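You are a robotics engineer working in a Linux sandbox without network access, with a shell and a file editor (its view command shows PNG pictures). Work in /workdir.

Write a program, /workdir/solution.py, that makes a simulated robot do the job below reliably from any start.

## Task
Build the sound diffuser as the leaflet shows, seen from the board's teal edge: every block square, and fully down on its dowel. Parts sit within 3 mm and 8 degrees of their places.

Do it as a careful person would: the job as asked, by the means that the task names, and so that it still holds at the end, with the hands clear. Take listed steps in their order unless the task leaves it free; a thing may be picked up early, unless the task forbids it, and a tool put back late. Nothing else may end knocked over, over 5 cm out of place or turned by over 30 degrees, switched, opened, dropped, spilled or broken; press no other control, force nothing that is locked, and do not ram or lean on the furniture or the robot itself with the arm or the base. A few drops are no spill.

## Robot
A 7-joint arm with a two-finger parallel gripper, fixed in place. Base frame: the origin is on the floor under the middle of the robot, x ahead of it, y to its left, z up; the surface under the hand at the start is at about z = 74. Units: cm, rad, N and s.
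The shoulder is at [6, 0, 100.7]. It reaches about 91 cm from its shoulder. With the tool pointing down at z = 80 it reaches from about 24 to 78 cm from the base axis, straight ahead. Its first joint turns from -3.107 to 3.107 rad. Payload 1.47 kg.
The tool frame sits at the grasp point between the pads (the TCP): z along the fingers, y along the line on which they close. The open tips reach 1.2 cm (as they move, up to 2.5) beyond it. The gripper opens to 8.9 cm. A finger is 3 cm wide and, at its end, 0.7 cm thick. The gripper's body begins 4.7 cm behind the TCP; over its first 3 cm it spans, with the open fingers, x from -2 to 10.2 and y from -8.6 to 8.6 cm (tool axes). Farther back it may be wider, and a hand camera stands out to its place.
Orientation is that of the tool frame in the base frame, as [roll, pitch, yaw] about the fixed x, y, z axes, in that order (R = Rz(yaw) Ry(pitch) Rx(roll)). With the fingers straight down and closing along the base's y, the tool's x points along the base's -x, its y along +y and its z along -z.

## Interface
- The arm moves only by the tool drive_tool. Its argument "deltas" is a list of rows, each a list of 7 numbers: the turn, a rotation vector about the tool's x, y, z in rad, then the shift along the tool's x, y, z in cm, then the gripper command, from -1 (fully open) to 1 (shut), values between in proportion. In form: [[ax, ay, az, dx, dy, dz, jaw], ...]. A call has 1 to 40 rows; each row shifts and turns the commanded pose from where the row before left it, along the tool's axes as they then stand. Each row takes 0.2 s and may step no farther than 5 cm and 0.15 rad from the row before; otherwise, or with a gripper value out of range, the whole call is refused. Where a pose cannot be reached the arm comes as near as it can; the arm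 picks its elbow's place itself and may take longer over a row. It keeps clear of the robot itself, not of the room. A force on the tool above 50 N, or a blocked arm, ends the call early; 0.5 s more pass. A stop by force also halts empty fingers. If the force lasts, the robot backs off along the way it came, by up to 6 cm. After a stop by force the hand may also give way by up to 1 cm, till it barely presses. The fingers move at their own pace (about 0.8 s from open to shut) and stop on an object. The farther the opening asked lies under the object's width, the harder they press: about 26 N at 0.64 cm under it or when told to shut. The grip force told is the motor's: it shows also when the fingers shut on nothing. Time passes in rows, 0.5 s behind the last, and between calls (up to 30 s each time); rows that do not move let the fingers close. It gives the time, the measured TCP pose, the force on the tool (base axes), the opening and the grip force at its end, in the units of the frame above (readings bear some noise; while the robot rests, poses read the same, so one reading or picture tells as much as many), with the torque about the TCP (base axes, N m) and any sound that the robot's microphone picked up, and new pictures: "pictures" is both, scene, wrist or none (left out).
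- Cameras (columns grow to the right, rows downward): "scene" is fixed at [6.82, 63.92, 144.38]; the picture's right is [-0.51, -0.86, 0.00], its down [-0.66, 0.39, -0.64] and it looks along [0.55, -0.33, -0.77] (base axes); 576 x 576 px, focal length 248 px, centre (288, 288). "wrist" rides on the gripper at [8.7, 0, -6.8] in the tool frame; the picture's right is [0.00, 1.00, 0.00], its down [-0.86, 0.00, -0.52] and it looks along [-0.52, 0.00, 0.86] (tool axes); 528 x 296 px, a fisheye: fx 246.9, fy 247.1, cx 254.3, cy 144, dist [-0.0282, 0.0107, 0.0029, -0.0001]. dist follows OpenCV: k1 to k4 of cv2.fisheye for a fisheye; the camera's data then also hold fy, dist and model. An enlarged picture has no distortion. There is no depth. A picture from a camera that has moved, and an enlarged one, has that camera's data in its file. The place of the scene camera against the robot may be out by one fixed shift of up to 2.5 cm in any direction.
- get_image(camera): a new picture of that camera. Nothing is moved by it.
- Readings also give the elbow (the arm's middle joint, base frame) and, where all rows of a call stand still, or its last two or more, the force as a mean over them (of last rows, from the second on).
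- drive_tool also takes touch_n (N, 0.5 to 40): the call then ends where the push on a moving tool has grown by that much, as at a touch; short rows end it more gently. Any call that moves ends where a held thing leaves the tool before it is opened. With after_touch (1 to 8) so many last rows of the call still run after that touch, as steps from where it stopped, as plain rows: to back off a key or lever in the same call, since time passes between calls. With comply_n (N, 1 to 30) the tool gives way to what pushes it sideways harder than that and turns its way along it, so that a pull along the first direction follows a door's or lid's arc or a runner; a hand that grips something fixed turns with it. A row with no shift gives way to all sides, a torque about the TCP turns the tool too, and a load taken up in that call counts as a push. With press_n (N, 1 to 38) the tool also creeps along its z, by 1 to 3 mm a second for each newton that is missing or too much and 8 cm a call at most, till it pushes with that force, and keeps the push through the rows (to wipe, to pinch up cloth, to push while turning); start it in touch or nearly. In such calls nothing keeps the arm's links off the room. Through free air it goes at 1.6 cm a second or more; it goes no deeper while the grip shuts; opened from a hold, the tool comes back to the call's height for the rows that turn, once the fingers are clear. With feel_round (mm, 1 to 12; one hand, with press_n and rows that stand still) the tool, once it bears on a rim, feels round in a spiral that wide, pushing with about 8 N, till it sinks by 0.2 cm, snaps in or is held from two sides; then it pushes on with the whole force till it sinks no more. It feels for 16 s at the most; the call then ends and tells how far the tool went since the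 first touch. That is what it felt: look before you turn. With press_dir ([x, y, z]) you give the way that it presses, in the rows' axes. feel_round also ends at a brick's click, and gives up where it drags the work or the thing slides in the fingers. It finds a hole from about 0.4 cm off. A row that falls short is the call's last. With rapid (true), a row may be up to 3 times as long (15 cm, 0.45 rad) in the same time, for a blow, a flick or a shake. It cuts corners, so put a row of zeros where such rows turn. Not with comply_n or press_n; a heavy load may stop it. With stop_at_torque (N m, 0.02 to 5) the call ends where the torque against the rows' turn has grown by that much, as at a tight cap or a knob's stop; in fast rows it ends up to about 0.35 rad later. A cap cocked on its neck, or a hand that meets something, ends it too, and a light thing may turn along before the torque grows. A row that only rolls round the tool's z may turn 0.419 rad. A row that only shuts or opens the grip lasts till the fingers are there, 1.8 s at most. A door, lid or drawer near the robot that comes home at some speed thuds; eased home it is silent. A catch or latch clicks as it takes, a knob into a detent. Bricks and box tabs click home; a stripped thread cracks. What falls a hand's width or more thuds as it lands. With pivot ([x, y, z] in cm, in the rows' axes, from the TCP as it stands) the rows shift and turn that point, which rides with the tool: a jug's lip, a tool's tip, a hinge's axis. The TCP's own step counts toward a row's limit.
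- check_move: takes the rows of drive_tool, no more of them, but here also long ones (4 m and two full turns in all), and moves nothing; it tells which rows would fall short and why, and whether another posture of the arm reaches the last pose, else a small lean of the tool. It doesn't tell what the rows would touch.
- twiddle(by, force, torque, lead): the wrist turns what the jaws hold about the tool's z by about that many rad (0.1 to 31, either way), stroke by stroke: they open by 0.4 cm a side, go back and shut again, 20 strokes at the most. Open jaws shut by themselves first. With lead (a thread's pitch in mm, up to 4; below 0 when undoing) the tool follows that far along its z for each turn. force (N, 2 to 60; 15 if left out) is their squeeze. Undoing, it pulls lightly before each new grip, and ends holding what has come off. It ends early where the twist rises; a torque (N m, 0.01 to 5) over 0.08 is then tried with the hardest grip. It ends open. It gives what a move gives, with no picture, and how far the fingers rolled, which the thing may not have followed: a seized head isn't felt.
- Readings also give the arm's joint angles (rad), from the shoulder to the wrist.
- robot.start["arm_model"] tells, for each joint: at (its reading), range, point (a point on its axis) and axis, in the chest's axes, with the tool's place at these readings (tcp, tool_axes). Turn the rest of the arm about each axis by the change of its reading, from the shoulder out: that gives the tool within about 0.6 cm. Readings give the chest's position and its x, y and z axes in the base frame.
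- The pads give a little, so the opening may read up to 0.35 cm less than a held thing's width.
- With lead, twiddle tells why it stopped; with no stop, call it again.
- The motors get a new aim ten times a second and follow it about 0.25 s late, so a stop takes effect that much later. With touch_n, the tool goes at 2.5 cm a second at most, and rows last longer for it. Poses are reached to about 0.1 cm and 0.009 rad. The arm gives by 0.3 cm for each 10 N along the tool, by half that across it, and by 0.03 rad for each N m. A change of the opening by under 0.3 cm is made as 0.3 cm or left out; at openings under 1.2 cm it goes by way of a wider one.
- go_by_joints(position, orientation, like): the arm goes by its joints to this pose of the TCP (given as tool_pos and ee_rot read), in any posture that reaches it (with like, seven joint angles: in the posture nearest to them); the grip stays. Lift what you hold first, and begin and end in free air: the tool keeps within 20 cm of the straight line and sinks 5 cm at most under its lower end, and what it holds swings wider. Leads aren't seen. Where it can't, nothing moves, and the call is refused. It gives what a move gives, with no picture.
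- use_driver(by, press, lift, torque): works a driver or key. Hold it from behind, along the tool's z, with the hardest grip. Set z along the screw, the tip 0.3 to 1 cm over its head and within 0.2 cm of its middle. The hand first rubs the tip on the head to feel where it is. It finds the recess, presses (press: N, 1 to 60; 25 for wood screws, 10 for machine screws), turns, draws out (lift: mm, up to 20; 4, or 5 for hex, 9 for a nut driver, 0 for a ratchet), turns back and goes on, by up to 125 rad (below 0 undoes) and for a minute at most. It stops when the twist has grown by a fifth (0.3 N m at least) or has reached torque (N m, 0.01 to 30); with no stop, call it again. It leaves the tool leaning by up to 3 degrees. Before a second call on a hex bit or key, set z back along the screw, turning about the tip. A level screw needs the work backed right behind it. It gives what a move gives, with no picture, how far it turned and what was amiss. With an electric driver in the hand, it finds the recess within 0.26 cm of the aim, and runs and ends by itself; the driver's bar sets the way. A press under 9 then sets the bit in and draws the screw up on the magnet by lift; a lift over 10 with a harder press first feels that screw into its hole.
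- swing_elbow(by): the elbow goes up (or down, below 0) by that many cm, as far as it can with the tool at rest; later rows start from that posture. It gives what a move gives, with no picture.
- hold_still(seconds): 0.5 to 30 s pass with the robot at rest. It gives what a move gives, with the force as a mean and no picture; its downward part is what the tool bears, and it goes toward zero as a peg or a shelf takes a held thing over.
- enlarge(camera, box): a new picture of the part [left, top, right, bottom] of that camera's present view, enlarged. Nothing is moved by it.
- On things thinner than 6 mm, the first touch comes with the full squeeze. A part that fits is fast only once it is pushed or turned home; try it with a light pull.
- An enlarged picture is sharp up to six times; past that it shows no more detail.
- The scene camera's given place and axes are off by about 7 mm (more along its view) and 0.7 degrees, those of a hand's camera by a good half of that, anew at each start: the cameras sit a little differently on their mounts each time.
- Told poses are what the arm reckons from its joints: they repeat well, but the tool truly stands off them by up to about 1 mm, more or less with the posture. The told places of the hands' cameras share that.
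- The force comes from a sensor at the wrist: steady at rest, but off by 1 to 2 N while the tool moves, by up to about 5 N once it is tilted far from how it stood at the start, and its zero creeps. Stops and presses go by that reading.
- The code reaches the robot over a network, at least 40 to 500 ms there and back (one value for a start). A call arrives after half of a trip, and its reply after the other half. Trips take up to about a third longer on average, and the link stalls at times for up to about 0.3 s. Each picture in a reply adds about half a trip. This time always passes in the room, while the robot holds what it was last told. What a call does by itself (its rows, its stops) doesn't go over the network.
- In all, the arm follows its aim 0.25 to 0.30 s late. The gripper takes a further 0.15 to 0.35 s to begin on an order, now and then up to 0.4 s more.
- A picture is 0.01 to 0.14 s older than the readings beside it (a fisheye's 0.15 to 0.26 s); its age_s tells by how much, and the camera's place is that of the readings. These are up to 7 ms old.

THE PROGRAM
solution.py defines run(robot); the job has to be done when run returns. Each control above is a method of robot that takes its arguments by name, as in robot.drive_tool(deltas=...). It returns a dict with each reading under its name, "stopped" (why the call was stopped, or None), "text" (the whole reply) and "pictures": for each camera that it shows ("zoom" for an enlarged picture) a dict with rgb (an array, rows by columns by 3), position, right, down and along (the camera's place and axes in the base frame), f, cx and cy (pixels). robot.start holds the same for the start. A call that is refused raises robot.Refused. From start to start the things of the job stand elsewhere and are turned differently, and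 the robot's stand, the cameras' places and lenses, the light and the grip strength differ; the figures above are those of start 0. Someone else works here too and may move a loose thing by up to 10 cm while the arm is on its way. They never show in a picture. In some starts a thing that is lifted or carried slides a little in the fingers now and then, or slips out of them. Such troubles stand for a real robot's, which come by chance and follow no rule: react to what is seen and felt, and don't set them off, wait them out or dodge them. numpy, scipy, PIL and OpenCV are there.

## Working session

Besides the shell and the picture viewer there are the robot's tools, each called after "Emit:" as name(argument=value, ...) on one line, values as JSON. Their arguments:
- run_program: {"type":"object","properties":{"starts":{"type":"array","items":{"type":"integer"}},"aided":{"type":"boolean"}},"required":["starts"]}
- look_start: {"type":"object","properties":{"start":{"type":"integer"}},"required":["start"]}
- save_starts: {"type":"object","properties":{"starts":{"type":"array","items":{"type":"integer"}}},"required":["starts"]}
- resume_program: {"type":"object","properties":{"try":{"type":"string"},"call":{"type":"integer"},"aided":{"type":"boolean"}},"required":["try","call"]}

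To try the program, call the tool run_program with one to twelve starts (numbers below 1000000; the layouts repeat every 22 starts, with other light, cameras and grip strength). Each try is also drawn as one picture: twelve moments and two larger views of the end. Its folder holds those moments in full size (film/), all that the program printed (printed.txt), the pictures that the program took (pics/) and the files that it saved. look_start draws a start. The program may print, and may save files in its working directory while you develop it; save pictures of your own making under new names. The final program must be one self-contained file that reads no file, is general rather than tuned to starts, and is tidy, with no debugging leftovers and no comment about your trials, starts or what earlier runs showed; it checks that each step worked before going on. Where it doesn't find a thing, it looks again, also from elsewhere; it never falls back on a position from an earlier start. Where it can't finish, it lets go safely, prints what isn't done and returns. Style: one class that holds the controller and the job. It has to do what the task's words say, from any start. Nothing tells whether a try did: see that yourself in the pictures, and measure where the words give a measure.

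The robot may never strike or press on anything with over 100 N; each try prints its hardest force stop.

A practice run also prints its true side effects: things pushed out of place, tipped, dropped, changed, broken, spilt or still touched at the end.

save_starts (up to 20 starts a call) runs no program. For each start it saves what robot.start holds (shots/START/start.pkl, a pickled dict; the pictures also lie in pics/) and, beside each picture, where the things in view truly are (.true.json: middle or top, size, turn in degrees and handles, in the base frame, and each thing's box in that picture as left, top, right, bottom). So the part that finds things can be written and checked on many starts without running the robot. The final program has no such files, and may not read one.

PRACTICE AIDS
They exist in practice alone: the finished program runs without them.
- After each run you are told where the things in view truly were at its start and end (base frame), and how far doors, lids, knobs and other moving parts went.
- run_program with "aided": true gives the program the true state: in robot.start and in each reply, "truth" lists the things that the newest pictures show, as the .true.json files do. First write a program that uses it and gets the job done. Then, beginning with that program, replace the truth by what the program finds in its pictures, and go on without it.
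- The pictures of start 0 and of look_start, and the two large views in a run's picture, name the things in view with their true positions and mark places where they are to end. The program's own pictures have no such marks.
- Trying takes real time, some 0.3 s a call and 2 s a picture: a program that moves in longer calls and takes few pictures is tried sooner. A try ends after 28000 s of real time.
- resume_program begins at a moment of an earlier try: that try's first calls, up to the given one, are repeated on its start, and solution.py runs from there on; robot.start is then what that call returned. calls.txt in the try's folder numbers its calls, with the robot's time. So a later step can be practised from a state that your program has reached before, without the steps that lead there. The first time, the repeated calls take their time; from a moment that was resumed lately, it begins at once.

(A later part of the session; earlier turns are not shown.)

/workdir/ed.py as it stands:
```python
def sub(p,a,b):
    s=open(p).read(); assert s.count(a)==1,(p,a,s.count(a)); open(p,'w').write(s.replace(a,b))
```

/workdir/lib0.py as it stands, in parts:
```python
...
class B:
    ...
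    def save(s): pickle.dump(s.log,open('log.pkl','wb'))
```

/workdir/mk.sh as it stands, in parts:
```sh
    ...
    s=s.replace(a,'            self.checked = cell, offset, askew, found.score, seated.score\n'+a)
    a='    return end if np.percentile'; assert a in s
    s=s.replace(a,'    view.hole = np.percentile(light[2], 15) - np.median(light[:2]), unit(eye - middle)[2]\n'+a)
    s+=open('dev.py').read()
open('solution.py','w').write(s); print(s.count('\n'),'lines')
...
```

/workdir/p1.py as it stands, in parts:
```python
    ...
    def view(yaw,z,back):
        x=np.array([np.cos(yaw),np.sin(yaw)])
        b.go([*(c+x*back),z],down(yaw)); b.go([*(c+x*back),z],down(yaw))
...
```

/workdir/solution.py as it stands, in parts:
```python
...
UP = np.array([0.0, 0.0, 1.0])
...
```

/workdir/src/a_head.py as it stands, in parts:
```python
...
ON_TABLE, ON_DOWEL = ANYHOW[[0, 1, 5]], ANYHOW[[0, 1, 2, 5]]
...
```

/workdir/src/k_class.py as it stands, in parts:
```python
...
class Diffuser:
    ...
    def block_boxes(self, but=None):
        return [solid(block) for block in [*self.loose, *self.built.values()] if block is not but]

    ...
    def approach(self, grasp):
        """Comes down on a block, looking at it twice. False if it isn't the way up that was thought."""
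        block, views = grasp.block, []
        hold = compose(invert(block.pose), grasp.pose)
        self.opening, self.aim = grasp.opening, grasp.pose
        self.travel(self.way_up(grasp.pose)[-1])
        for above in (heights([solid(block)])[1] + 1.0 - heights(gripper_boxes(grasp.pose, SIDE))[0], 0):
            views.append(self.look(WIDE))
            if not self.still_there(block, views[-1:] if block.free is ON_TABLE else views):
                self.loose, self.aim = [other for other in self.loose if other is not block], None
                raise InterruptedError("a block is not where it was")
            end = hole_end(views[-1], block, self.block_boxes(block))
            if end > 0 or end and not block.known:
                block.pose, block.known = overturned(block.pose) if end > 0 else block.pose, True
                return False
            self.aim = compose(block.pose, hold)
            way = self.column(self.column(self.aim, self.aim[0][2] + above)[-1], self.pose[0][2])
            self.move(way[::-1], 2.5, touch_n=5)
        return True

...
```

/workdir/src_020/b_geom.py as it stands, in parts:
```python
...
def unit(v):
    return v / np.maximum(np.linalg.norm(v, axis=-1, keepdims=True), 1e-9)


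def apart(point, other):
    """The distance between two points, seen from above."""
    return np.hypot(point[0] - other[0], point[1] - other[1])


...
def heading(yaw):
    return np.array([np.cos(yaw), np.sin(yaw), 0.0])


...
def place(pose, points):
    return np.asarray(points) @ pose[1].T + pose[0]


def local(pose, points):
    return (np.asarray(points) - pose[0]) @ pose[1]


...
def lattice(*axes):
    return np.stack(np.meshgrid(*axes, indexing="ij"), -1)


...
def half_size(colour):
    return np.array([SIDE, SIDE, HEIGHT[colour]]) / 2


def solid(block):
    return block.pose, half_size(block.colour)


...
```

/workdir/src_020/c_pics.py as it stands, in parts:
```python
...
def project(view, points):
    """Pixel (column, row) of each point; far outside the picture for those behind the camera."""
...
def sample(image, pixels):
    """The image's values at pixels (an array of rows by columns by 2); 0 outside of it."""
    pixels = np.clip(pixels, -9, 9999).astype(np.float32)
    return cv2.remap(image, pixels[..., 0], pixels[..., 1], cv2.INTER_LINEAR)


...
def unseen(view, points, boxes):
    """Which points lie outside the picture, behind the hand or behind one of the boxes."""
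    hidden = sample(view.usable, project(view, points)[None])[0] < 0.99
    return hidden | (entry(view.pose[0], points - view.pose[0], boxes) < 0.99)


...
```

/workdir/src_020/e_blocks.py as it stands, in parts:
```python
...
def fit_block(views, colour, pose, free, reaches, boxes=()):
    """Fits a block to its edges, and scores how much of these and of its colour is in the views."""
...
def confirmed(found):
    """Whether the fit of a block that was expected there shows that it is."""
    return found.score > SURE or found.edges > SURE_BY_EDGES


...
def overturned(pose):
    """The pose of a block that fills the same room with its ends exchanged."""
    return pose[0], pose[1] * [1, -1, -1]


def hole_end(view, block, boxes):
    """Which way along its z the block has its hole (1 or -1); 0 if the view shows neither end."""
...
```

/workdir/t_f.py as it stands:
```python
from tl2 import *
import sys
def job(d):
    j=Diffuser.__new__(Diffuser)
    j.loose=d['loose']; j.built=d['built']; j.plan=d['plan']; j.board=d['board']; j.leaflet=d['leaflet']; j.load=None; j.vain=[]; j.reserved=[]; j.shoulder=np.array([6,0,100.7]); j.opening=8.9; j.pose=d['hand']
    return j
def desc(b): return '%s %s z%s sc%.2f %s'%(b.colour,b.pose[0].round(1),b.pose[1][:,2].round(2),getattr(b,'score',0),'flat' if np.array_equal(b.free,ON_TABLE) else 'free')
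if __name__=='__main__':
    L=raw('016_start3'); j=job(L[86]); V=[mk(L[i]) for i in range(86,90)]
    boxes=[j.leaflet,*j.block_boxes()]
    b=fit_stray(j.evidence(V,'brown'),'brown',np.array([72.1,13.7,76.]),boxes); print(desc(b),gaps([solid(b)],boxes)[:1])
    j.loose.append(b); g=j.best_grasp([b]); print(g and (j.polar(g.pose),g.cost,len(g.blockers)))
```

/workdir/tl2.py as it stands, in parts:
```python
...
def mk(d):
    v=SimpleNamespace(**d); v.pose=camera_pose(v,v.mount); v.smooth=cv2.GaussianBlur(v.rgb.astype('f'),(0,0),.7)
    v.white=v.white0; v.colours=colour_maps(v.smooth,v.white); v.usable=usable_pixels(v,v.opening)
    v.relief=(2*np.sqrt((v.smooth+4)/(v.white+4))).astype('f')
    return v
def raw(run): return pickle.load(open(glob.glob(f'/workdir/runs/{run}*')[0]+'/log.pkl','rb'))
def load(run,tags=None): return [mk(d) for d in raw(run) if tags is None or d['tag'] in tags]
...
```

```bash
cd /workdir && cat src/e_blocks.py && cat tl2.py t_o.py
```

```text
# ---------------------------------------------------------------- blocks

def new_block(colour, pose, free=ON_TABLE, known=True, takes=np.inf, **seen):
    """A block, whose pose has z pointing away from its hole if that is known.

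    free are the ways in which it could be off that pose, takes is how often it was to be taken
    again when it was last set down, and the rest tells how well it was seen.
    """
    return SimpleNamespace(colour=colour, pose=pose, free=free, known=known, takes=takes, **seen)


def block_edges(view, pose, half):
    """Points and tangents along the edges of a block that face the camera, in the block's frame."""
    eye, core = local(pose, view.pose[0]), half - BEVEL
    points, tangents = [], []
    for along, one, two in ((0, 1, 2), (1, 2, 0), (2, 0, 1)):
        tangent = np.eye(3)[along]
        line = np.linspace(0.35 - half[along], half[along] - 0.35, int(3.5 * half[along]) + 1)
        for signs in itertools.product((-1, 1), repeat=2):
            outward = np.zeros(3)
            outward[[one, two]] = signs
            sight = unit((eye - outward * half) * (1 - tangent))
            facing = (sight * outward)[[one, two]]
            if facing.max() < 0.08:
                continue
            if facing.min() < 0.08:  # an outline: the line of sight grazes the rounded edge
                normal = np.cross(tangent, sight)
                normal *= np.sign(normal @ outward)
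            else:
                normal = unit(outward)
            points.append(outward * core + BEVEL * normal + line[:, None] * tangent)
            tangents.append(np.tile(tangent, (len(line), 1)))
    return np.vstack(points), np.vstack(tangents)


def block_marks(view, colour, pose, reach, boxes):
    """Measures a block's edges. Also gives, for each edge point in sight, whether it was met."""
    points, tangents = block_edges(view, pose, half_size(colour))
    seen = ~unseen(view, place(pose, points), boxes)
    if seen.sum() < 4:
        return np.zeros((0, 7)), np.zeros(0, bool)
    points, tangents = points[seen], tangents[seen]
    pixels, across, step, offset = find_edges(view, view.relief, place(pose, points),
                                              tangents @ pose[1].T, reach)
    distance = np.linalg.norm(pose[0] - view.pose[0])
    met = (step > 0.07) & (np.abs(offset) < 0.6 + 0.1 * view.focal[0] / distance)
    return np.hstack([points, pixels, across])[step > 0.04], met


def fit_block(views, colour, pose, free, reaches, boxes=()):
    """Fits a block to its edges, and scores how much of these and of its colour is in the views."""
    pose = fit_pose(views, pose, free, reaches,
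                    lambda view, pose, reach: block_marks(view, colour, pose, reach, boxes)[0])
    met = np.concatenate([block_marks(view, colour, pose, 0.15, boxes)[1] for view in views])
    points = place(pose, lattice(*[[-0.7, 0, 0.7]] * 3).reshape(-1, 3) * half_size(colour))
    shown = np.concatenate([sample(view.colours[colour], project(view, points)[None])[0]
                            [~unseen(view, points, boxes)] for view in views])
    edges = met.sum() / max(len(met), 25)
    return new_block(colour, pose, free=free, known=abs(pose[1][2, 2]) > 0.9, edges=edges,
                     score=edges * np.sqrt(shown.sum() / max(len(shown), 1)))


def confirmed(found):
    """Whether the fit of a block that was expected there shows that it is."""
    return found.score > SURE or found.edges > SURE_BY_EDGES


def fit_board(view, board, built, boxes):
    """Fits the board to its outline and to the blocks on it."""
    def measure(view, pose, reach):
        blocks = [(block, compose(pose, compose(invert(board), block.pose))) for block in built]
        marks = [board_marks(view, pose, reach, boxes + [solid(block) for block in built])]
        for block, moved in blocks:
            others = boxes + [solid(other) for other in built if other is not block]
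            found = block_marks(view, block.colour, moved, min(reach, 0.15), others)[0]
            found[:, :3] = local(pose, place(moved, found[:, :3]))
            marks.append(found[::3])
        return np.vstack(marks)

    return fit_pose([view], board, ON_TABLE, (0.4, 0.2, 0.15), measure, stiffness=np.array([15, 15, 300]))


def best_views(views, point, count):
    """The views that show a point best: from near, from above and not past the hand."""
    def merit(view):
        in_sight = ~unseen(view, point + box_corners([-2, -2, -1], [2, 2, 1]), ())
        line = view.pose[0] - point
        return in_sight.mean() ** 2 * view.focal[0] * line[2] / (line @ line)

    return sorted(views, key=merit, reverse=True)[:count]


def colour_spots(views, colour, ground, levels):
    """Places where the views show the colour at all these heights, with scores; the best first."""
    total, count = 0.0, 0.0
    for view in views:
        pixels = [project(view, ground + z * UP) for z in levels]
        seen = np.min([sample(view.usable, p) for p in pixels], 0)
        seen *= (unit(view.pose[0] - ground)[..., 2] ** 2).astype(np.float32)
        total = total + seen * np.min([sample(view.colours[colour], p) for p in pixels], 0)
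        count = count + seen
    share = (total / np.maximum(count, 0.15)).astype(np.float32)
    step = ground[1, 0, 0] - ground[0, 0, 0]
    radius = np.linalg.norm(table_map([0, 0], 11 * step, step)[..., :2], axis=-1)
    core, ring = radius < 1.9, (radius > 3.0) & (radius < 4.2)
    score = cv2.filter2D(share, -1, core / core.sum() - 0.7 * ring / ring.sum())
    peaks = (score > 0.2) & (score == cv2.dilate(score, np.ones((9, 9))))
    return sorted(zip(score[peaks], ground[peaks] + np.mean(levels) * UP), key=lambda pair: -pair[0])


def standing_blocks(views, ground, allowed, fixed):
    """The blocks that stand on this part of the table; fixed are boxes that may hide them."""
    found, near = [], []
    for colour, height in HEIGHT.items():
        for _, spot in colour_spots(views, colour, ground, (0.3, height / 2, height - 0.3))[:12]:
            if allowed(spot):
                near.append(best_views(views, spot, 3))
                tries = [fit_block(near[-1], colour, (spot, spin(yaw)), ON_TABLE, (0.8, 0.5), fixed)
                         for yaw in np.radians([0, 22, 45, 67])]
                found.append(max(tries, key=lambda block: block.score))
    for _ in range(2):
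        for index, block in enumerate(found):
            boxes = fixed + [solid(other) for other in found
                             if other.score > SURE and 4 < apart(other.pose[0], block.pose[0]) < 20]
            found[index] = fit_block(near[index], block.colour, block.pose, ON_TABLE, (0.3, 0.2), boxes)
    kept = []
    for block in sorted(found, key=lambda block: -block.score):
        if block.score > SURE and all(apart(block.pose[0], other.pose[0]) > 3.6 for other in kept):
            kept.append(block)
    return kept


def with_evidence(view, colour, alike, others):
    """The view, with what its pixels say of a further block of this colour.

    alike are the boxes of known things that show the colour, others those that don't.
    """
    depths = np.array([depth_map(view, boxes) for boxes in (alike, others)])
    shown = view.colours[colour]
    new = shown * cv2.erode(np.float32(depths[0] >= depths[1]), np.ones((5, 5)))
    return SimpleNamespace(**{**vars(view), "colours": {colour: new}}, whole=view, depth=depths.min(0),
                           evidence=view.usable * (0.85 * (new + shown) - 0.7))


def stray_spots(views, colour, ground, allowed):
    """The likeliest places of a block that stands or lies anyhow, from views with evidence."""
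    spots = [pair for z in np.arange(2, 15, 2) for pair in colour_spots(views, colour, ground, [z])]
    kept = []
    for _, spot in sorted(spots, key=lambda pair: -pair[0]):
        if allowed(spot) and all(np.linalg.norm(spot - other) > 6.5 for other in kept):
            kept.append(spot)
    return kept[:6]


def silhouette_votes(views, half, middles, axes):
    """For each of many poses of a block, the evidence within its silhouettes."""
    face = lattice(*[np.linspace(-0.85, 0.85, 5)] * 2, [1.0]).reshape(-1, 3)
    faces = np.vstack([sign * np.roll(face, k + 1, 1) for sign in (1, -1) for k in range(3)])
    points, votes = middles[:, None] + (faces * half) @ axes.swapaxes(1, 2), 0.0
    for view in views:
        line, pixels = view.pose[0] - middles, project(view, points)
        areas = np.einsum("ni,nij->nj", line, axes) / half / (line ** 2).sum(1)[:, None] ** 1.5
        in_front = np.linalg.norm(points - view.pose[0], axis=-1) < sample(view.depth, pixels) + 0.5
        said = (sample(view.evidence, pixels) * in_front).reshape(len(points), 6, -1).mean(2)
        votes = votes + (said * np.maximum(np.hstack([areas, -areas]), 0)).sum(1)
    return votes


def match_silhouette(views, half, pose, free):
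    """Searches widely round a pose, then ever more closely round the best poses found."""
    random = np.random.default_rng(0)
    middles, axes = pose[0][None], pose[1][None]
    for spread in (2.5, 1.2, 0.9, 0.7, 0.5, 0.4, 0.3, 0.2, 0.15):
        parents = random.integers(len(middles), size=500)
        change = random.normal(0, spread, (500, 6)) * free.sum(0)
        middles = middles[parents] + change[:, :3]
        axes = Rotation.from_rotvec(change[:, 3:] * 0.3 * max(spread, 1) ** 2).as_matrix() @ axes[parents]
        middles[:, 2] = np.maximum(middles[:, 2], TABLE_Z + np.abs(axes[:, 2]) @ half)
        best = np.argsort(-silhouette_votes(views, half, middles, axes))[:25]
        middles, axes = middles[best], axes[best]
    return middles[0], axes[0]


def fit_stray(views, colour, spot, boxes):
    """Fits a block near a spot, from views with evidence: standing, lying or in any other pose."""
    half, tries = half_size(colour), []
    for z, tilt, free in ((TABLE_Z + half[2], 0, ON_TABLE), (TABLE_Z + half[0], np.pi / 2, ON_TABLE),
                          (spot[2], 0, ANYHOW)):
        pose = match_silhouette(views, half, (np.array([*spot[:2], z]), turn([0, tilt, 0])), free)
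        pose = overturned(pose) if pose[1][2, 2] < 0 else pose
        tries.append(fit_block([view.whole for view in views], colour, pose, free,
                               (0.7, 0.6, 0.5, 0.4, 0.25, 0.15), boxes))
    return max(tries, key=lambda block: block.score + 0.1 * (block.free is ON_TABLE))


def overturned(pose):
    """The pose of a block that fills the same room with its ends exchanged."""
    return pose[0], pose[1] * [1, -1, -1]


def hole_end(view, block, boxes):
    """Which way along its z the block has its hole (1 or -1); 0 if the view shows neither end."""
    eye = local(block.pose, view.pose[0])
    end = np.sign(eye[2])
    middle = end * half_size(block.colour) * UP
    circle = np.array([heading(angle) for angle in np.arange(24) * np.pi / 12])
    points = place(block.pose, middle + np.array([0.1, 0.25, 0.8])[:, None, None] * circle)
    if unit(eye - middle)[2] * end < 0.22 or unseen(view, points.reshape(-1, 3), boxes).any():
        return 0
    light = np.log(sample(view.smooth, project(view, points)).sum(-1) + 12)
    return end if np.percentile(light[2], 15) - np.median(light[:2]) > 0.4 else -end


def ready(load):
    """Whether a block sits in the fingers as it has to for its dowel: hole away from the palm."""
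    return load.known and load.pose[1][2, 2] < -0.995
import pickle,time,json,sys,glob
for f in sorted(glob.glob('/workdir/src/*.py')): exec(open(f).read())
from PIL import Image
np.set_printoptions(suppress=True,linewidth=200,precision=2)
def mk(d):
    v=SimpleNamespace(**d); v.pose=camera_pose(v,v.mount); v.smooth=cv2.GaussianBlur(v.rgb.astype('f'),(0,0),.7)
    v.white=v.white0; v.colours=colour_maps(v.smooth,v.white); v.usable=usable_pixels(v,v.opening)
    v.relief=(2*np.sqrt((v.smooth+4)/(v.white+4))).astype('f')
    return v
def raw(run): return pickle.load(open(glob.glob(f'/workdir/runs/{run}*')[0]+'/log.pkl','rb'))
def load(run,tags=None): return [mk(d) for d in raw(run) if tags is None or d['tag'] in tags]
def calls(run): return pickle.load(open(glob.glob(f'/workdir/runs/{run}*')[0]+'/calls.pkl','rb'))
from t_f import *
def wire(im,v,pose,half,col):
    c=box_corners(-half,half)
    for i in range(8):
        for k in (1,2,4):
            if not i&k:
                p=project(v,place(pose,np.linspace(c[i],c[i|k],8)))
                if np.abs(p).max()<3000: cv2.polylines(im,[p.round().astype(np.int32)],False,col,1,cv2.LINE_AA)
if __name__=='__main__':
    L=raw(sys.argv[1]); ims=[]
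    for i in map(int,sys.argv[2:]):
        x=L[i]; v=mk(x); im=v.rgb.copy()
        if x['load']: wire(im,v,compose(v.hand,x['load'].pose),half_size(x['load'].colour),(255,0,255))
        for b in x['loose']: wire(im,v,b.pose,half_size(b.colour),(0,255,0))
        ims.append(cv2.resize(im,(330,330),interpolation=cv2.INTER_AREA))
    while len(ims)%3: ims.append(ims[0]*0)
    Image.fromarray(np.vstack([np.hstack(ims[i:i+3]) for i in range(0,len(ims),3)])).save('tmp/l.png')
```

```bash
cd /workdir && export OMP_NUM_THREADS=1 && python3 - <<'E'
from t_f import *
L=raw('021_start117')
for i,d in enumerate(L):
    if 340<d['n']<440: print(i,d['n'],d['tag'],end=' | ')
E
```

```text
77 342 look_round_find_stray | 78 345 look_round_find_stray | 79 348 look_round_review | 80 351 look_round_review | 81 354 look_round_review | 82 357 look_round_review | 83 360 approach | 84 363 approach | 85 369 set_on | 86 382 set_on | 87 385 approach | 88 388 approach | 89 393 set_on | 90 409 set_on | 91 412 approach | 92 416 approach | 93 420 approach | 94 424 approach | 95 428 approach | 96 432 approach | 97 435 approach | 98 439 approach | 
```

```bash
cd /workdir && export OMP_NUM_THREADS=1 && cat > t_h2.py <<'E'
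from t_f import *
L=raw(sys.argv[1]); ims=[]
for i in map(int,sys.argv[3:]):
    x=L[i]; v=mk(x)
    b=[b for b in x['loose'] if b.colour==sys.argv[2] and abs(b.pose[1][2,2])<.9][0]
    p=project(v,b.pose[0][None])[0].round().astype(int); r=int(5.5*v.focal[0]/np.linalg.norm(v.pose[0]-b.pose[0]))
    im=cv2.copyMakeBorder(v.rgb,r,r,r,r,0)[p[1]:p[1]+2*r,p[0]:p[0]+2*r]
    ims.append(cv2.resize(im,(400,400),interpolation=cv2.INTER_CUBIC))
Image.fromarray(np.hstack(ims)).save('tmp/l.png')
E
python3 t_h2.py 021_start117 red 91 92 97
```

```text
(no output)
```

View /workdir/tmp/l.png

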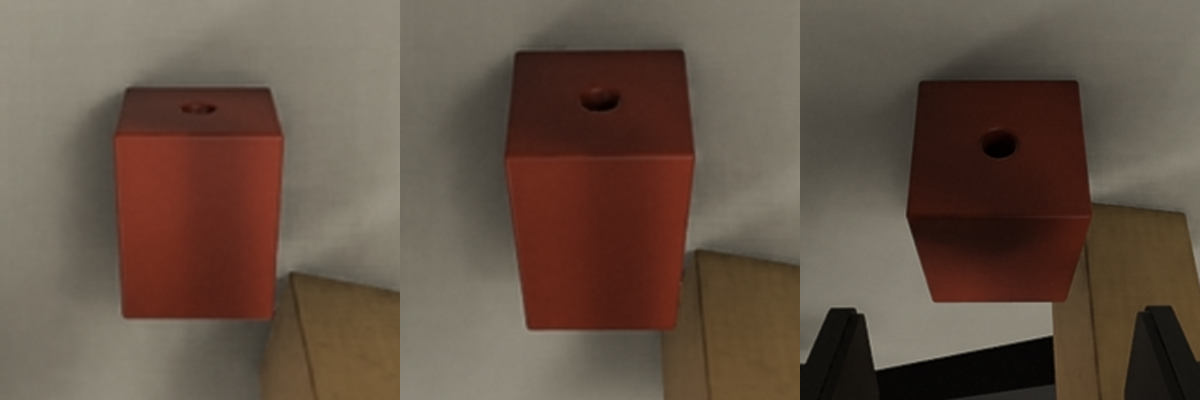

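```bash
cd /workdir && export OMP_NUM_THREADS=1 && cat > t_h3.py <<'E'
from t_f import *
out=[]
circle = np.array([heading(angle) for angle in np.arange(24) * np.pi / 12])
for d in sorted(sum([glob.glob(f'runs/{r}*') for r in sys.argv[2:]],[])):
    try: L=pickle.load(open(d+'/log.pkl','rb'))
    except Exception: continue
    k=0
    for i,x in enumerate(L):
        if x['tag']!='approach' or not x['loose']: continue
        x.setdefault('white0',None)
        tip=x['hand'][0]
        b=min(x['loose'],key=lambda b:apart(b.pose[0],tip))
        upright=b.pose[1][2,2]>.99 and np.array_equal(b.free,ON_TABLE)
        k+=1
        if upright and k%5>1: continue
        v=mk(x); boxes=[solid(o) for o in [*x['loose'],*x['built'].values()] if o is not b]
        f=fit_block([v],b.colour,b.pose,b.free,(0.6,0.3,0.15),boxes)
        if not confirmed(f): continue
        pose=f.pose; eye=local(pose,v.pose[0]); half=half_size(b.colour)
        for ax in range(3):
            s=np.sign(eye[ax]); mid=np.zeros(3); mid[ax]=s*half[ax]; facing=unit(eye-mid)[ax]*s
            if facing<.15: continue
            pts=place(pose,mid+np.array([.1,.25,.35,.8])[:,None,None]*np.roll(circle,ax+1,1))
            if unseen(v,pts.reshape(-1,3),boxes).any(): continue
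            light=np.log(sample(v.smooth,project(v,pts)).sum(-1)+12)
            g=lattice(*[np.linspace(-1.2,1.2,32)]*2,[0.]).reshape(-1,3); patch=sample(v.rgb.astype('f'),project(v,place(pose,mid+np.roll(g,ax+1,1)))[None])[0].reshape(32,32,3)
            out.append(dict(run=d[5:],i=i,colour=b.colour,end=ax==2,upright=upright,facing=facing,light=light,patch=patch.astype('u1'),dist=np.linalg.norm(eye-mid)))
pickle.dump(out,open(sys.argv[1],'wb')); print(len(out))
E
(time python3 t_h3.py tmp/h1.pkl 015 016 017 018) 2>&1 | tail -5 & (time python3 t_h3.py tmp/h2.pkl 019 020 021) 2>&1 | tail -5; wait
```

```text
1121

real	0m13.182s
user	0m11.162s
sys	0m1.267s
1219

real	0m15.068s
user	0m12.232s
sys	0m1.281s
```

```bash
cd /workdir && export OMP_NUM_THREADS=1 && cat > t_h4.py <<'E'
from t_f import *
D=pickle.load(open('tmp/h1.pkl','rb'))+pickle.load(open('tmp/h2.pkl','rb'))
M=dict(old=lambda l:np.percentile(l[3],15)-np.median(l[:2]),new=lambda l:np.percentile(l[3],15)-np.percentile(l[:3],15),rng=lambda l:np.percentile(l[3],10)-np.percentile(l[:3],10))
neg=[d for d in D if not d['end'] or d['upright']]; pos=[d for d in D if d['end'] and not d['upright']]
for k,m in M.items():
    for lo,hi in((.15,.22),(.22,.35),(.35,.5),(.5,1)):
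        v=[m(d['light']) for d in neg if lo<=d['facing']<hi]
        print(k,lo,hi,len(v),np.percentile(v,[50,90,99,100]).round(2))
pos.sort(key=lambda d:M['new'](d['light']))
print(len(pos)); print(' '.join('%.2f/%.2f/%.1f'%(M['new'](d['light']),M['old'](d['light']),d['facing']) for d in pos))
top=sorted(neg,key=lambda d:-M['new'](d['light']))[:20]
ims=[cv2.resize(np.clip(d['patch']*(110/ (d['patch'].max(-1).mean()+1)),0,255).astype('u1'),(56,56)) for d in pos+top]
while len(ims)%20: ims.append(ims[0]*0)
Image.fromarray(np.vstack([np.hstack(ims[i:i+20]) for i in range(0,len(ims),20)])).save('tmp/l.png')
print([(d['run'],d['i'],d['colour'],d['end'],round(M['new'](d['light']),2)) for d in top[:6]])
E
python3 t_h4.py
```

```text
old 0.15 0.22 20 [-0.03 -0.01 -0.01 -0.01]
old 0.22 0.35 418 [-0.04 -0.01  0.    0.02]
old 0.35 0.5 503 [-0.03 -0.01  0.01  0.02]
old 0.5 1 1202 [-0.08 -0.01  0.05  1.98]
new 0.15 0.22 20 [-0.02  0.    0.    0.  ]
new 0.22 0.35 418 [-0.02  0.    0.02  0.04]
new 0.35 0.5 503 [-0.02  0.01  0.03  0.04]
new 0.5 1 1202 [-0.04  0.01  0.09  2.38]
rng 0.15 0.22 20 [-0.02 -0.    0.    0.  ]
rng 0.22 0.35 418 [-0.03  0.    0.02  0.03]
rng 0.35 0.5 503 [-0.02  0.01  0.02  0.03]
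rng 0.5 1 1202 [-0.05  0.01  0.08  2.43]
197
-0.26/-0.37/1.0 -0.16/-0.21/0.8 -0.11/-0.15/0.8 -0.09/-0.12/0.7 -0.09/-0.14/0.3 -0.08/-0.15/0.9 -0.08/-0.10/0.7 -0.08/-0.11/0.9 -0.08/-0.17/0.6 -0.07/-0.10/0.9 -0.07/-0.09/0.2 -0.06/-0.14/0.8 -0.06/-0.08/0.8 -0.06/-0.09/0.9 -0.06/-0.11/0.6 -0.06/-0.08/0.8 -0.05/-0.10/0.8 -0.05/-0.07/0.7 -0.05/-0.07/0.7 -0.05/-0.08/0.8 -0.05/-0.08/0.2 -0.05/-0.08/0.6 -0.05/-0.08/0.2 -0.05/-0.08/0.7 -0.05/-0.07/0.6 -0.05/-0.07/0.7 -0.05/-0.07/0.7 -0.05/-0.07/0.2 -0.05/-0.06/0.6 -0.05/-0.06/0.2 -0.05/-0.07/0.5 -0.04/-0.09/0.8 -0.04/-0.06/0.2 -0.04/-0.06/0.9 -0.04/-0.06/0.2 -0.04/-0.06/0.8 -0.04/-0.05/0.2 -0.04/-0.06/0.9 -0.04/-0.07/0.6 -0.04/-0.05/0.4 -0.03/-0.06/0.2 -0.03/-0.05/0.2 -0.03/-0.04/0.2 -0.03/-0.07/0.5 -0.03/-0.06/0.5 -0.03/-0.06/0.2 -0.03/-0.05/0.3 -0.03/-0.07/0.8 -0.03/-0.05/1.0 -0.03/-0.05/0.4 -0.03/-0.05/0.5 -0.03/-0.06/0.5 -0.03/-0.06/0.3 -0.03/-0.05/0.3 -0.03/-0.09/0.8 -0.03/-0.04/0.2 -0.03/-0.04/0.3 -0.03/-0.04/0.4 -0.03/-0.04/0.3 -0.03/-0.05/0.3 -0.03/-0.04/0.2 -0.03/-0.07/0.8 -0.03/-0.06/0.7 -0.02/-0.06/0.3 -0.02/-0.04/0.2 -0.02/-0.03/0.2 -0.02/-0.04/0.3 -0.02/-0.04/0.4 -0.02/-0.04/0.7 -0.02/-0.03/0.2 -0.02/-0.05/0.3 -0.02/-0.06/0.5 -0.02/-0.03/0.2 -0.02/-0.04/0.3 -0.02/-0.05/0.3 -0.02/-0.05/0.7 -0.02/-0.04/0.5 -0.02/-0.03/0.4 -0.02/-0.03/0.4 -0.02/-0.03/1.0 -0.02/-0.04/0.5 -0.02/-0.04/0.8 -0.02/-0.03/0.5 -0.02/-0.03/0.6 -0.01/-0.04/0.4 -0.01/-0.05/0.5 -0.01/-0.03/0.8 -0.00/-0.04/0.5 -0.00/-0.02/0.7 -0.00/-0.05/0.7 -0.00/-0.03/0.5 -0.00/-0.03/0.4 0.00/-0.03/0.8 0.00/-0.01/0.3 0.00/-0.02/0.2 0.00/-0.02/0.3 0.00/-0.03/0.3 0.01/-0.02/0.8 0.01/-0.04/0.8 0.01/-0.05/0.7 0.01/-0.03/0.8 0.01/-0.01/0.6 0.03/0.03/0.8 0.05/0.03/0.8 0.05/0.03/0.7 0.06/0.03/0.8 0.07/0.03/0.7 0.08/0.01/0.2 0.17/0.12/0.2 0.18/0.07/0.2 0.26/0.10/0.3 0.26/0.10/0.3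 0.30/0.13/0.3 0.36/0.11/0.3 0.37/0.29/0.3 0.38/0.17/0.3 0.38/0.30/0.2 0.40/0.26/0.3 0.41/0.26/0.3 0.42/0.23/0.4 0.42/0.28/0.3 0.44/0.30/0.3 0.44/0.35/0.3 0.46/0.32/0.3 0.46/0.33/0.3 0.47/0.38/0.3 0.48/0.33/0.3 0.48/0.26/0.3 0.48/0.32/0.3 0.49/0.34/0.3 0.50/0.37/0.2 0.53/0.29/0.3 0.54/0.36/0.3 0.61/0.58/0.2 0.62/0.36/0.3 0.62/0.28/0.5 0.65/0.61/0.2 0.66/0.61/0.2 0.66/0.27/0.5 0.68/0.50/0.6 0.69/0.42/0.3 0.69/0.31/0.7 0.73/0.50/0.5 0.75/0.54/0.2 0.75/0.57/0.4 0.77/0.60/0.2 0.80/0.57/0.5 0.81/0.70/0.2 0.82/0.71/0.2 0.83/0.65/0.5 0.83/0.19/0.5 0.83/0.77/0.3 0.89/0.57/0.4 0.91/0.76/0.2 0.96/0.49/0.4 0.99/0.41/0.5 0.99/0.39/0.5 1.01/0.40/0.5 1.04/0.43/0.5 1.04/0.37/0.5 1.05/0.44/0.5 1.06/0.79/0.4 1.07/0.45/0.5 1.07/0.39/0.5 1.08/0.95/0.3 1.11/0.44/0.5 1.11/0.44/0.5 1.11/0.45/0.5 1.12/0.69/0.4 1.17/0.43/0.5 1.30/1.06/0.7 1.31/0.93/0.4 1.35/1.01/0.5 1.38/1.27/0.6 1.41/0.87/0.5 1.42/1.32/0.4 1.43/1.11/0.7 1.45/1.30/0.4 1.48/0.59/0.6 1.52/1.44/0.4 1.55/1.33/0.8 1.56/1.29/0.4 1.68/1.38/0.8 1.70/1.54/0.9 1.71/1.24/0.8 1.71/1.36/0.8 1.72/1.32/0.8 1.72/1.37/0.8 1.79/1.66/0.4 1.80/0.91/0.8 1.87/1.48/0.8 1.95/1.65/0.8 2.01/1.87/0.8 2.12/2.05/0.4 2.18/2.03/0.9 2.26/1.91/1.0 2.36/2.06/1.0
[('021_start116', 106, 'red', True, np.float32(2.38)), ('021_start116', 200, 'tan', True, np.float32(2.1)), ('019_start108', 44, 'blue', True, np.float32(1.69)), ('018_start15', 69, 'brown', True, np.float32(0.11)), ('016_start7', 99, 'tan', True, np.float32(0.1)), ('020_start100', 164, 'tan', True, np.float32(0.1))]
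```

View /workdir/tmp/l.png

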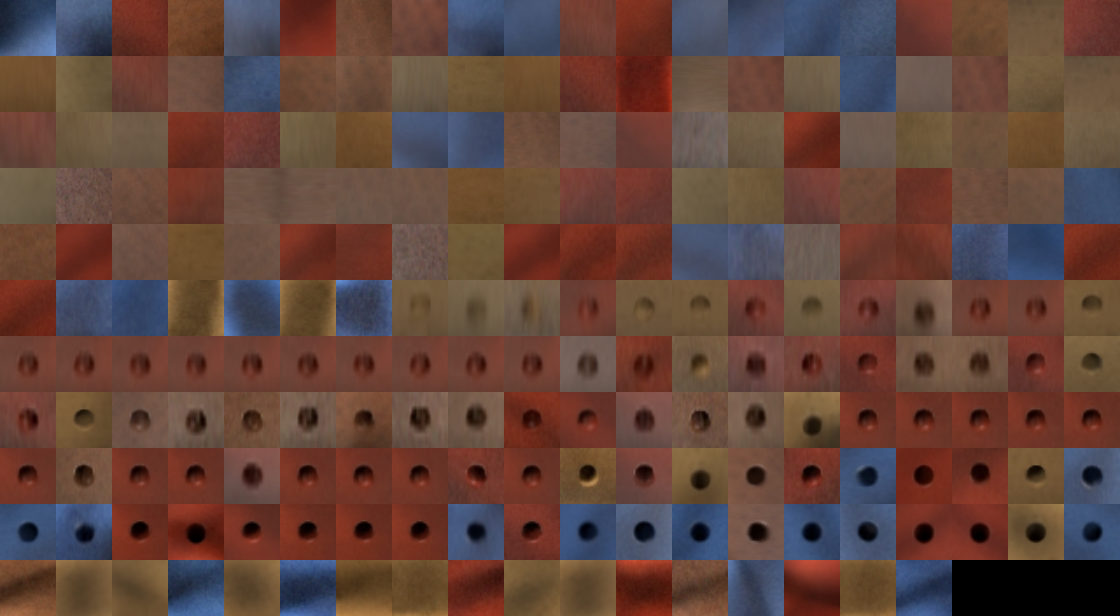

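```bash
cd /workdir && export OMP_NUM_THREADS=1 && python3 - <<'E'
from ed import sub
sub('src/e_blocks.py','''    """Which way along its z the block has its hole (1 or -1); 0 if the view shows neither end."""
    eye = local(block.pose, view.pose[0])
    end = np.sign(eye[2])
    middle = end * half_size(block.colour) * UP
    circle = np.array([heading(angle) for angle in np.arange(24) * np.pi / 12])
    points = place(block.pose, middle + np.array([0.1, 0.25, 0.8])[:, None, None] * circle)
    if unit(eye - middle)[2] * end < 0.22 or unseen(view, points.reshape(-1, 3), boxes).any():
        return 0
    light = np.log(sample(view.smooth, project(view, points)).sum(-1) + 12)
    return end if np.percentile(light[2], 15) - np.median(light[:2]) > 0.4 else -end
''','''    """Which way along its z the block has its hole (1 or -1), and how well the view shows that."""
    eye = local(block.pose, view.pose[0])
    end = np.sign(eye[2])
    middle = end * half_size(block.colour) * UP
    facing = unit(eye - middle)[2] * end
    circle = np.array([heading(angle) for angle in np.arange(24) * np.pi / 12])
    points = place(block.pose, middle + np.array([0.1, 0.25, 0.35, 0.8])[:, None, None] * circle)
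    if facing < 0.22 or unseen(view, points.reshape(-1, 3), boxes).any():
        return end, 0.0
    light = np.log(sample(view.smooth, project(view, points)).sum(-1) + 12)
    darker = np.percentile(light[3], 15) - np.percentile(light[:3], 15)
    return end if darker > 0.35 * facing else -end, facing  # seen aslant, a hole is less dark
''')
sub('src/e_blocks.py','''    free are the ways in which it could be off that pose, takes is how often it was to be taken
    again when it was last set down, and the rest tells how well it was seen.
    """
    return SimpleNamespace(colour=colour, pose=pose, free=free, known=known, takes=takes, **seen)''','''    free are the ways in which it could be off that pose, takes is how often it was to be taken
    again when it was last set down, and the rest tells how well it and its hole's end were seen.
    """
    return SimpleNamespace(colour=colour, pose=pose, free=free, known=known, takes=takes, shown=0.0, **seen)''')
sub('src/k_class.py','''            end = hole_end(views[-1], block, self.block_boxes(block))
            if end > 0 or end and not block.known:
                block.pose, block.known = overturned(block.pose) if end > 0 else block.pose, True
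                return False
''','''            end, shown = hole_end(views[-1], block, self.block_boxes(block))
            if shown > block.shown:
                block.shown = shown
                if end > 0 or not block.known:
                    block.pose, block.known = overturned(block.pose) if end > 0 else block.pose, True
                    return False
''')
s=open('mk.sh').read()
s=s.replace("""a='    return end if np.percentile'""","""a='    return end if darker'""").replace("""'    view.hole = np.percentile(light[2], 15) - np.median(light[:2]), unit(eye - middle)[2]\\n'""","""'    view.hole = darker, facing\\n'""")
open('mk.sh','w').write(s)
E
./mk.sh; grep -n "view.hole" solution.py; python3 - <<'E'
from t_f import *
D=pickle.load(open('tmp/h1.pkl','rb'))+pickle.load(open('tmp/h2.pkl','rb'))
m=lambda l:np.percentile(l[3],15)-np.percentile(l[:3],15)
v=sorted((round(float(m(d['light'])/d['facing']),2),round(float(d['facing']),2)) for d in D if d['facing']>=.22)
print([x for x in v if .11<x[0]<1.2])
E
./tr.sh 021_start119 021_start116 | cut -c1-170 | head -70
```

```text
1577 lines
632:    view.hole = darker, facing
[(0.12, 0.35), (0.12, 0.81), (0.13, 0.76), (0.13, 0.76), (0.13, 0.76), (0.13, 0.77), (0.13, 0.82), (0.13, 0.82), (0.14, 0.76), (0.91, 0.29), (0.98, 0.3), (1.01, 0.42), (1.01, 0.68), (1.04, 0.25), (1.04, 0.65), (1.15, 0.31), (1.19, 0.52)]
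== 021_start119
24 t47 unfold None 
97 t191 unfold None 
137 t273 find_stray blue blue [25.3 64. 75.3] z[0. 0. 1.] sc0.97 flat 40s 
145 t292 unfold None 
222 t471 unfold None 
270 t569 pick w 4.21 
273 t575 measure_load False [-0.47 0. 1.36] 51.4 
284 t603 unfold None 
324 t686 find_stray blue blue [14.4 63.7 75.3] z[0. 0. 1.] sc1.00 flat 38s 
335 t710 unfold None 
473 t1018 measure_load True [-0.61 0. 0.64] 17.1 
587 t1263 measure_load True [-0.43 0. 0.55] 8.6 
== 021_start116
84 t154 short [-0.14 -0.12 -0.91] [63.9 0.62 88.75 0.17 -0.] [0.562, 0.658, 0.077, 1.344, -0.052, 1.145, -0.138] 
147 t288 measure_load True [-0.23 -0. 1.43] 41.3 
154 t305 unfold None 
165 t329 measure_load True [-0.17 0. 0.62] 1.2 
188 t375 LOST [66.8 1.47 88.05] [27.1 -12.82 12.6] ['drive', 'drive', 'move', 'carry', 'carry', 'set_on'] 
191 t380 unfold None 
231 t452 find_stray red red [66.1 1.8 76.5] z[0. 0. 1.] sc0.97 flat 34s 
255 t502 LOST [62.93 38.4 85.78] [-1.76 10.57 10.49] ['drive', 'drive', 'move', 'carry', 'carry', 'set_on'] 
258 t508 unfold None 
295 t582 find_stray red red [67.2 44.1 76.5] z[0. 0. 1.] sc0.96 flat 33s 
338 t674 short [-0.16 -0.03 -0.94] [65.82 0.49 88.72 0.29 -0.02] [0.771, 0.805, -0.457, 1.164, 0.332, 1.264, -0.447] 
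349 t695 unfold None 
389 t766 find_stray red red [71. -6.9 76.5] z[0. 0. 1.] sc0.99 flat 35s 
416 t827 measure_load True [-0.2 0. 0.62] -0.9 
433 t859 approach False red [67.3 44.1 76.5] z[-0. -0. -1.] sc0.96 flat [1.98 0.96] 
445 t884 measure_load True [-0.59 -0. 0.66] 17.3 
461 t920 measure_load True [-0.24 0. 0.63] -0.7 
486 t971 measure_load True [-1.27 -0. 0.68] 34.2 
522 t1045 choose 3 red [67.3 44.1 76.5] z[-0. -0. -1.] sc0.96 flat [75.15 0.62 78.81 -0.07 0.3] o6.2 c36 1s 
530 t1062 free_spot red [31.1 36.6 76.5] z[-0. -0. -1.] sc0.00 flat 1s 
532 t1072 LOST [30.95 36.26 92.03] [-22.89 -13.59 16.68] ['drive', 'drive', 'move', 'carry', 'carry', 'park'] 
535 t1077 unfold None 
575 t1152 find_stray red red [45.3 47.7 76.5] z[0. 0. 1.] sc0.98 flat 29s 
601 t1208 measure_load True [-0.19 0. 0.65] -1.0 
611 t1230 stop {'press_n': 12, 'comply_n': 2} foot [8.3 -6.18 -0.15] F [-0.9, -0.1, 8.6] [-0.21, 0.01, 0.04] [] 
626 t1264 measure_load True [-0.11 -0. 0.66] -0.7 
638 t1286 stop {'touch_n': 10} foot [-8.31 6.33 1.34] F [-0.1, -0.1, -1.2] [0.01, 0.0, 0.01] ['stopped in row 7: touch; the commanded pose now lies on the '] 
639 t1288 stop {'press_n': 10} foot [-8.32 6.33 0.44] F [-4.1, -1.9, 9.2] [-0.12, 0.07, 0.11] [] 
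640 t1289 stop {'press_n': 12, 'comply_n': 2} foot [-8.29 6.34 0.42] F [-2.4, -2.6, 10.8] [-0.11, 0.0, -0.04] [] 
642 t1294 short [-0.15 -0.08 -0.94] [63.35 0.68 88.72 0.1 -0.02] [0.822, 0.654, -0.197, 1.36, 0.126, 1.157, -0.175] 
655 t1320 measure_load True [-0.09 0. 1.02] -2.3 
667 t1344 stop {'press_n': 12, 'comply_n': 2} foot [8.26 6.26 -0.41] F [-4.9, -2.9, 11.3] [0.08, 0.07, 0.0] [] 
669 t1348 short [-0.11 -0.05 -0.92] [67.33 0.43 88.79 0.35 -0.05] [0.534, 0.881, -0.182, 0.963, 0.124, 1.354, -0.401] 
689 t1389 stop {'press_n': 12, 'comply_n': 2} foot [4.15 2.2 0.15] F [-1.3, -0.4, 9.6] [-0.03, 0.2, -0.05] [] 
704 t1417 measure_load True [-0.6 -0. 0.89] 7.8 
759 t1531 stop {'press_n': 12, 'comply_n': 2} foot [-0.02 6.35 0.16] F [-3.3, -1.4, 10.1] [-0.05, -0.03, -0.05] [] 
761 t1535 short [-0.08 -0.08 -0.92] [64.76 0.55 88.74 0.23 -0.01] [0.641, 0.7, -0.126, 1.276, 0.082, 1.178, -0.274] 
824 t1655 LOST [43.55 23.98 90.3] [-5.3 -13.32 14.92] ['rest', 'drive', 'drive', 'move', 'carry', 'carry'] 
827 t1660 unfold None 
864 t1731 find_stray tan tan [34.2 24.2 76.] z[-0.9 0.43 0.] sc0.95 flat 29s 
879 t1761 choose 2 tan [34.2 24.2 76.] z[-0.9 0.43 0.] sc0.95 flat [37.21 0.71 77.39 -1.15 0.] o6.2 c23 0s 
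885 t1775 approach False tan [34.3 24.2 76.] z[0.9 -0.43 -0.] sc0.95 flat [0.13 -0.3] 
886 t1778 choose 1 tan [34.3 24.2 76.] z[0.9 -0.43 -0.] sc0.95 flat [37.51 0.69 77.82 -1.14 -0.52] o6.2 c13 0s 
897 t1803 measure_load True [0.41 -0. -3.21] 60.0 
900 t1809 stop {'touch_n': 5} foot [-23.18 -11.74 -1.28] F [-0.9, 0.4, -1.8] [0.21, -0.19, -0.1] ['stopped in row 6: touch; the commanded pose now lies on the '] 
904 t1818 unfold None 
907 t1822 approach False tan [32.1 37.8 79.1] z[0. -0. -1.] sc0.00 flat [1.55 0.82] 
908 t1824 choose 2 tan [32.1 37.8 79.1] z[0. -0. -1.] sc0.00 flat [47.25 0.97 83.98 0.01 -0.52] o6.2 c176 1s 
916 t1839 free_spot tan [36. 43.6 76.] z[0.57 0.82 -0.] sc0.00 flat 1s 
919 t1846 measure_load True [1.27 -0. -0.17] 29.6 
922 t1855 stop {'touch_n': 5} foot [-23.58 -9.71 0.7] F [-1.1, 0.5, -2.4] [0.14, -0.2, -0.13] ['stopped in row 7: touch; the commanded pose now lies on the '] 
924 t1859 choose 1 tan [36. 43.6 76.] z[0.57 0.82 -0.] sc0.00 flat [53.53 0.97 77.82 0. -0.52] o6.2 c13 0s 
935 t1884 measure_load True [0.36 0. -3.16] 60.2 
938 t1891 stop {'touch_n': 5} foot [-24.72 -3.81 -1.19] F [-1.0, 0.3, -1.3] [0.11, -0.2, -0.12] ['stopped in row 7: touch; the commanded pose now lies on the '] 
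```

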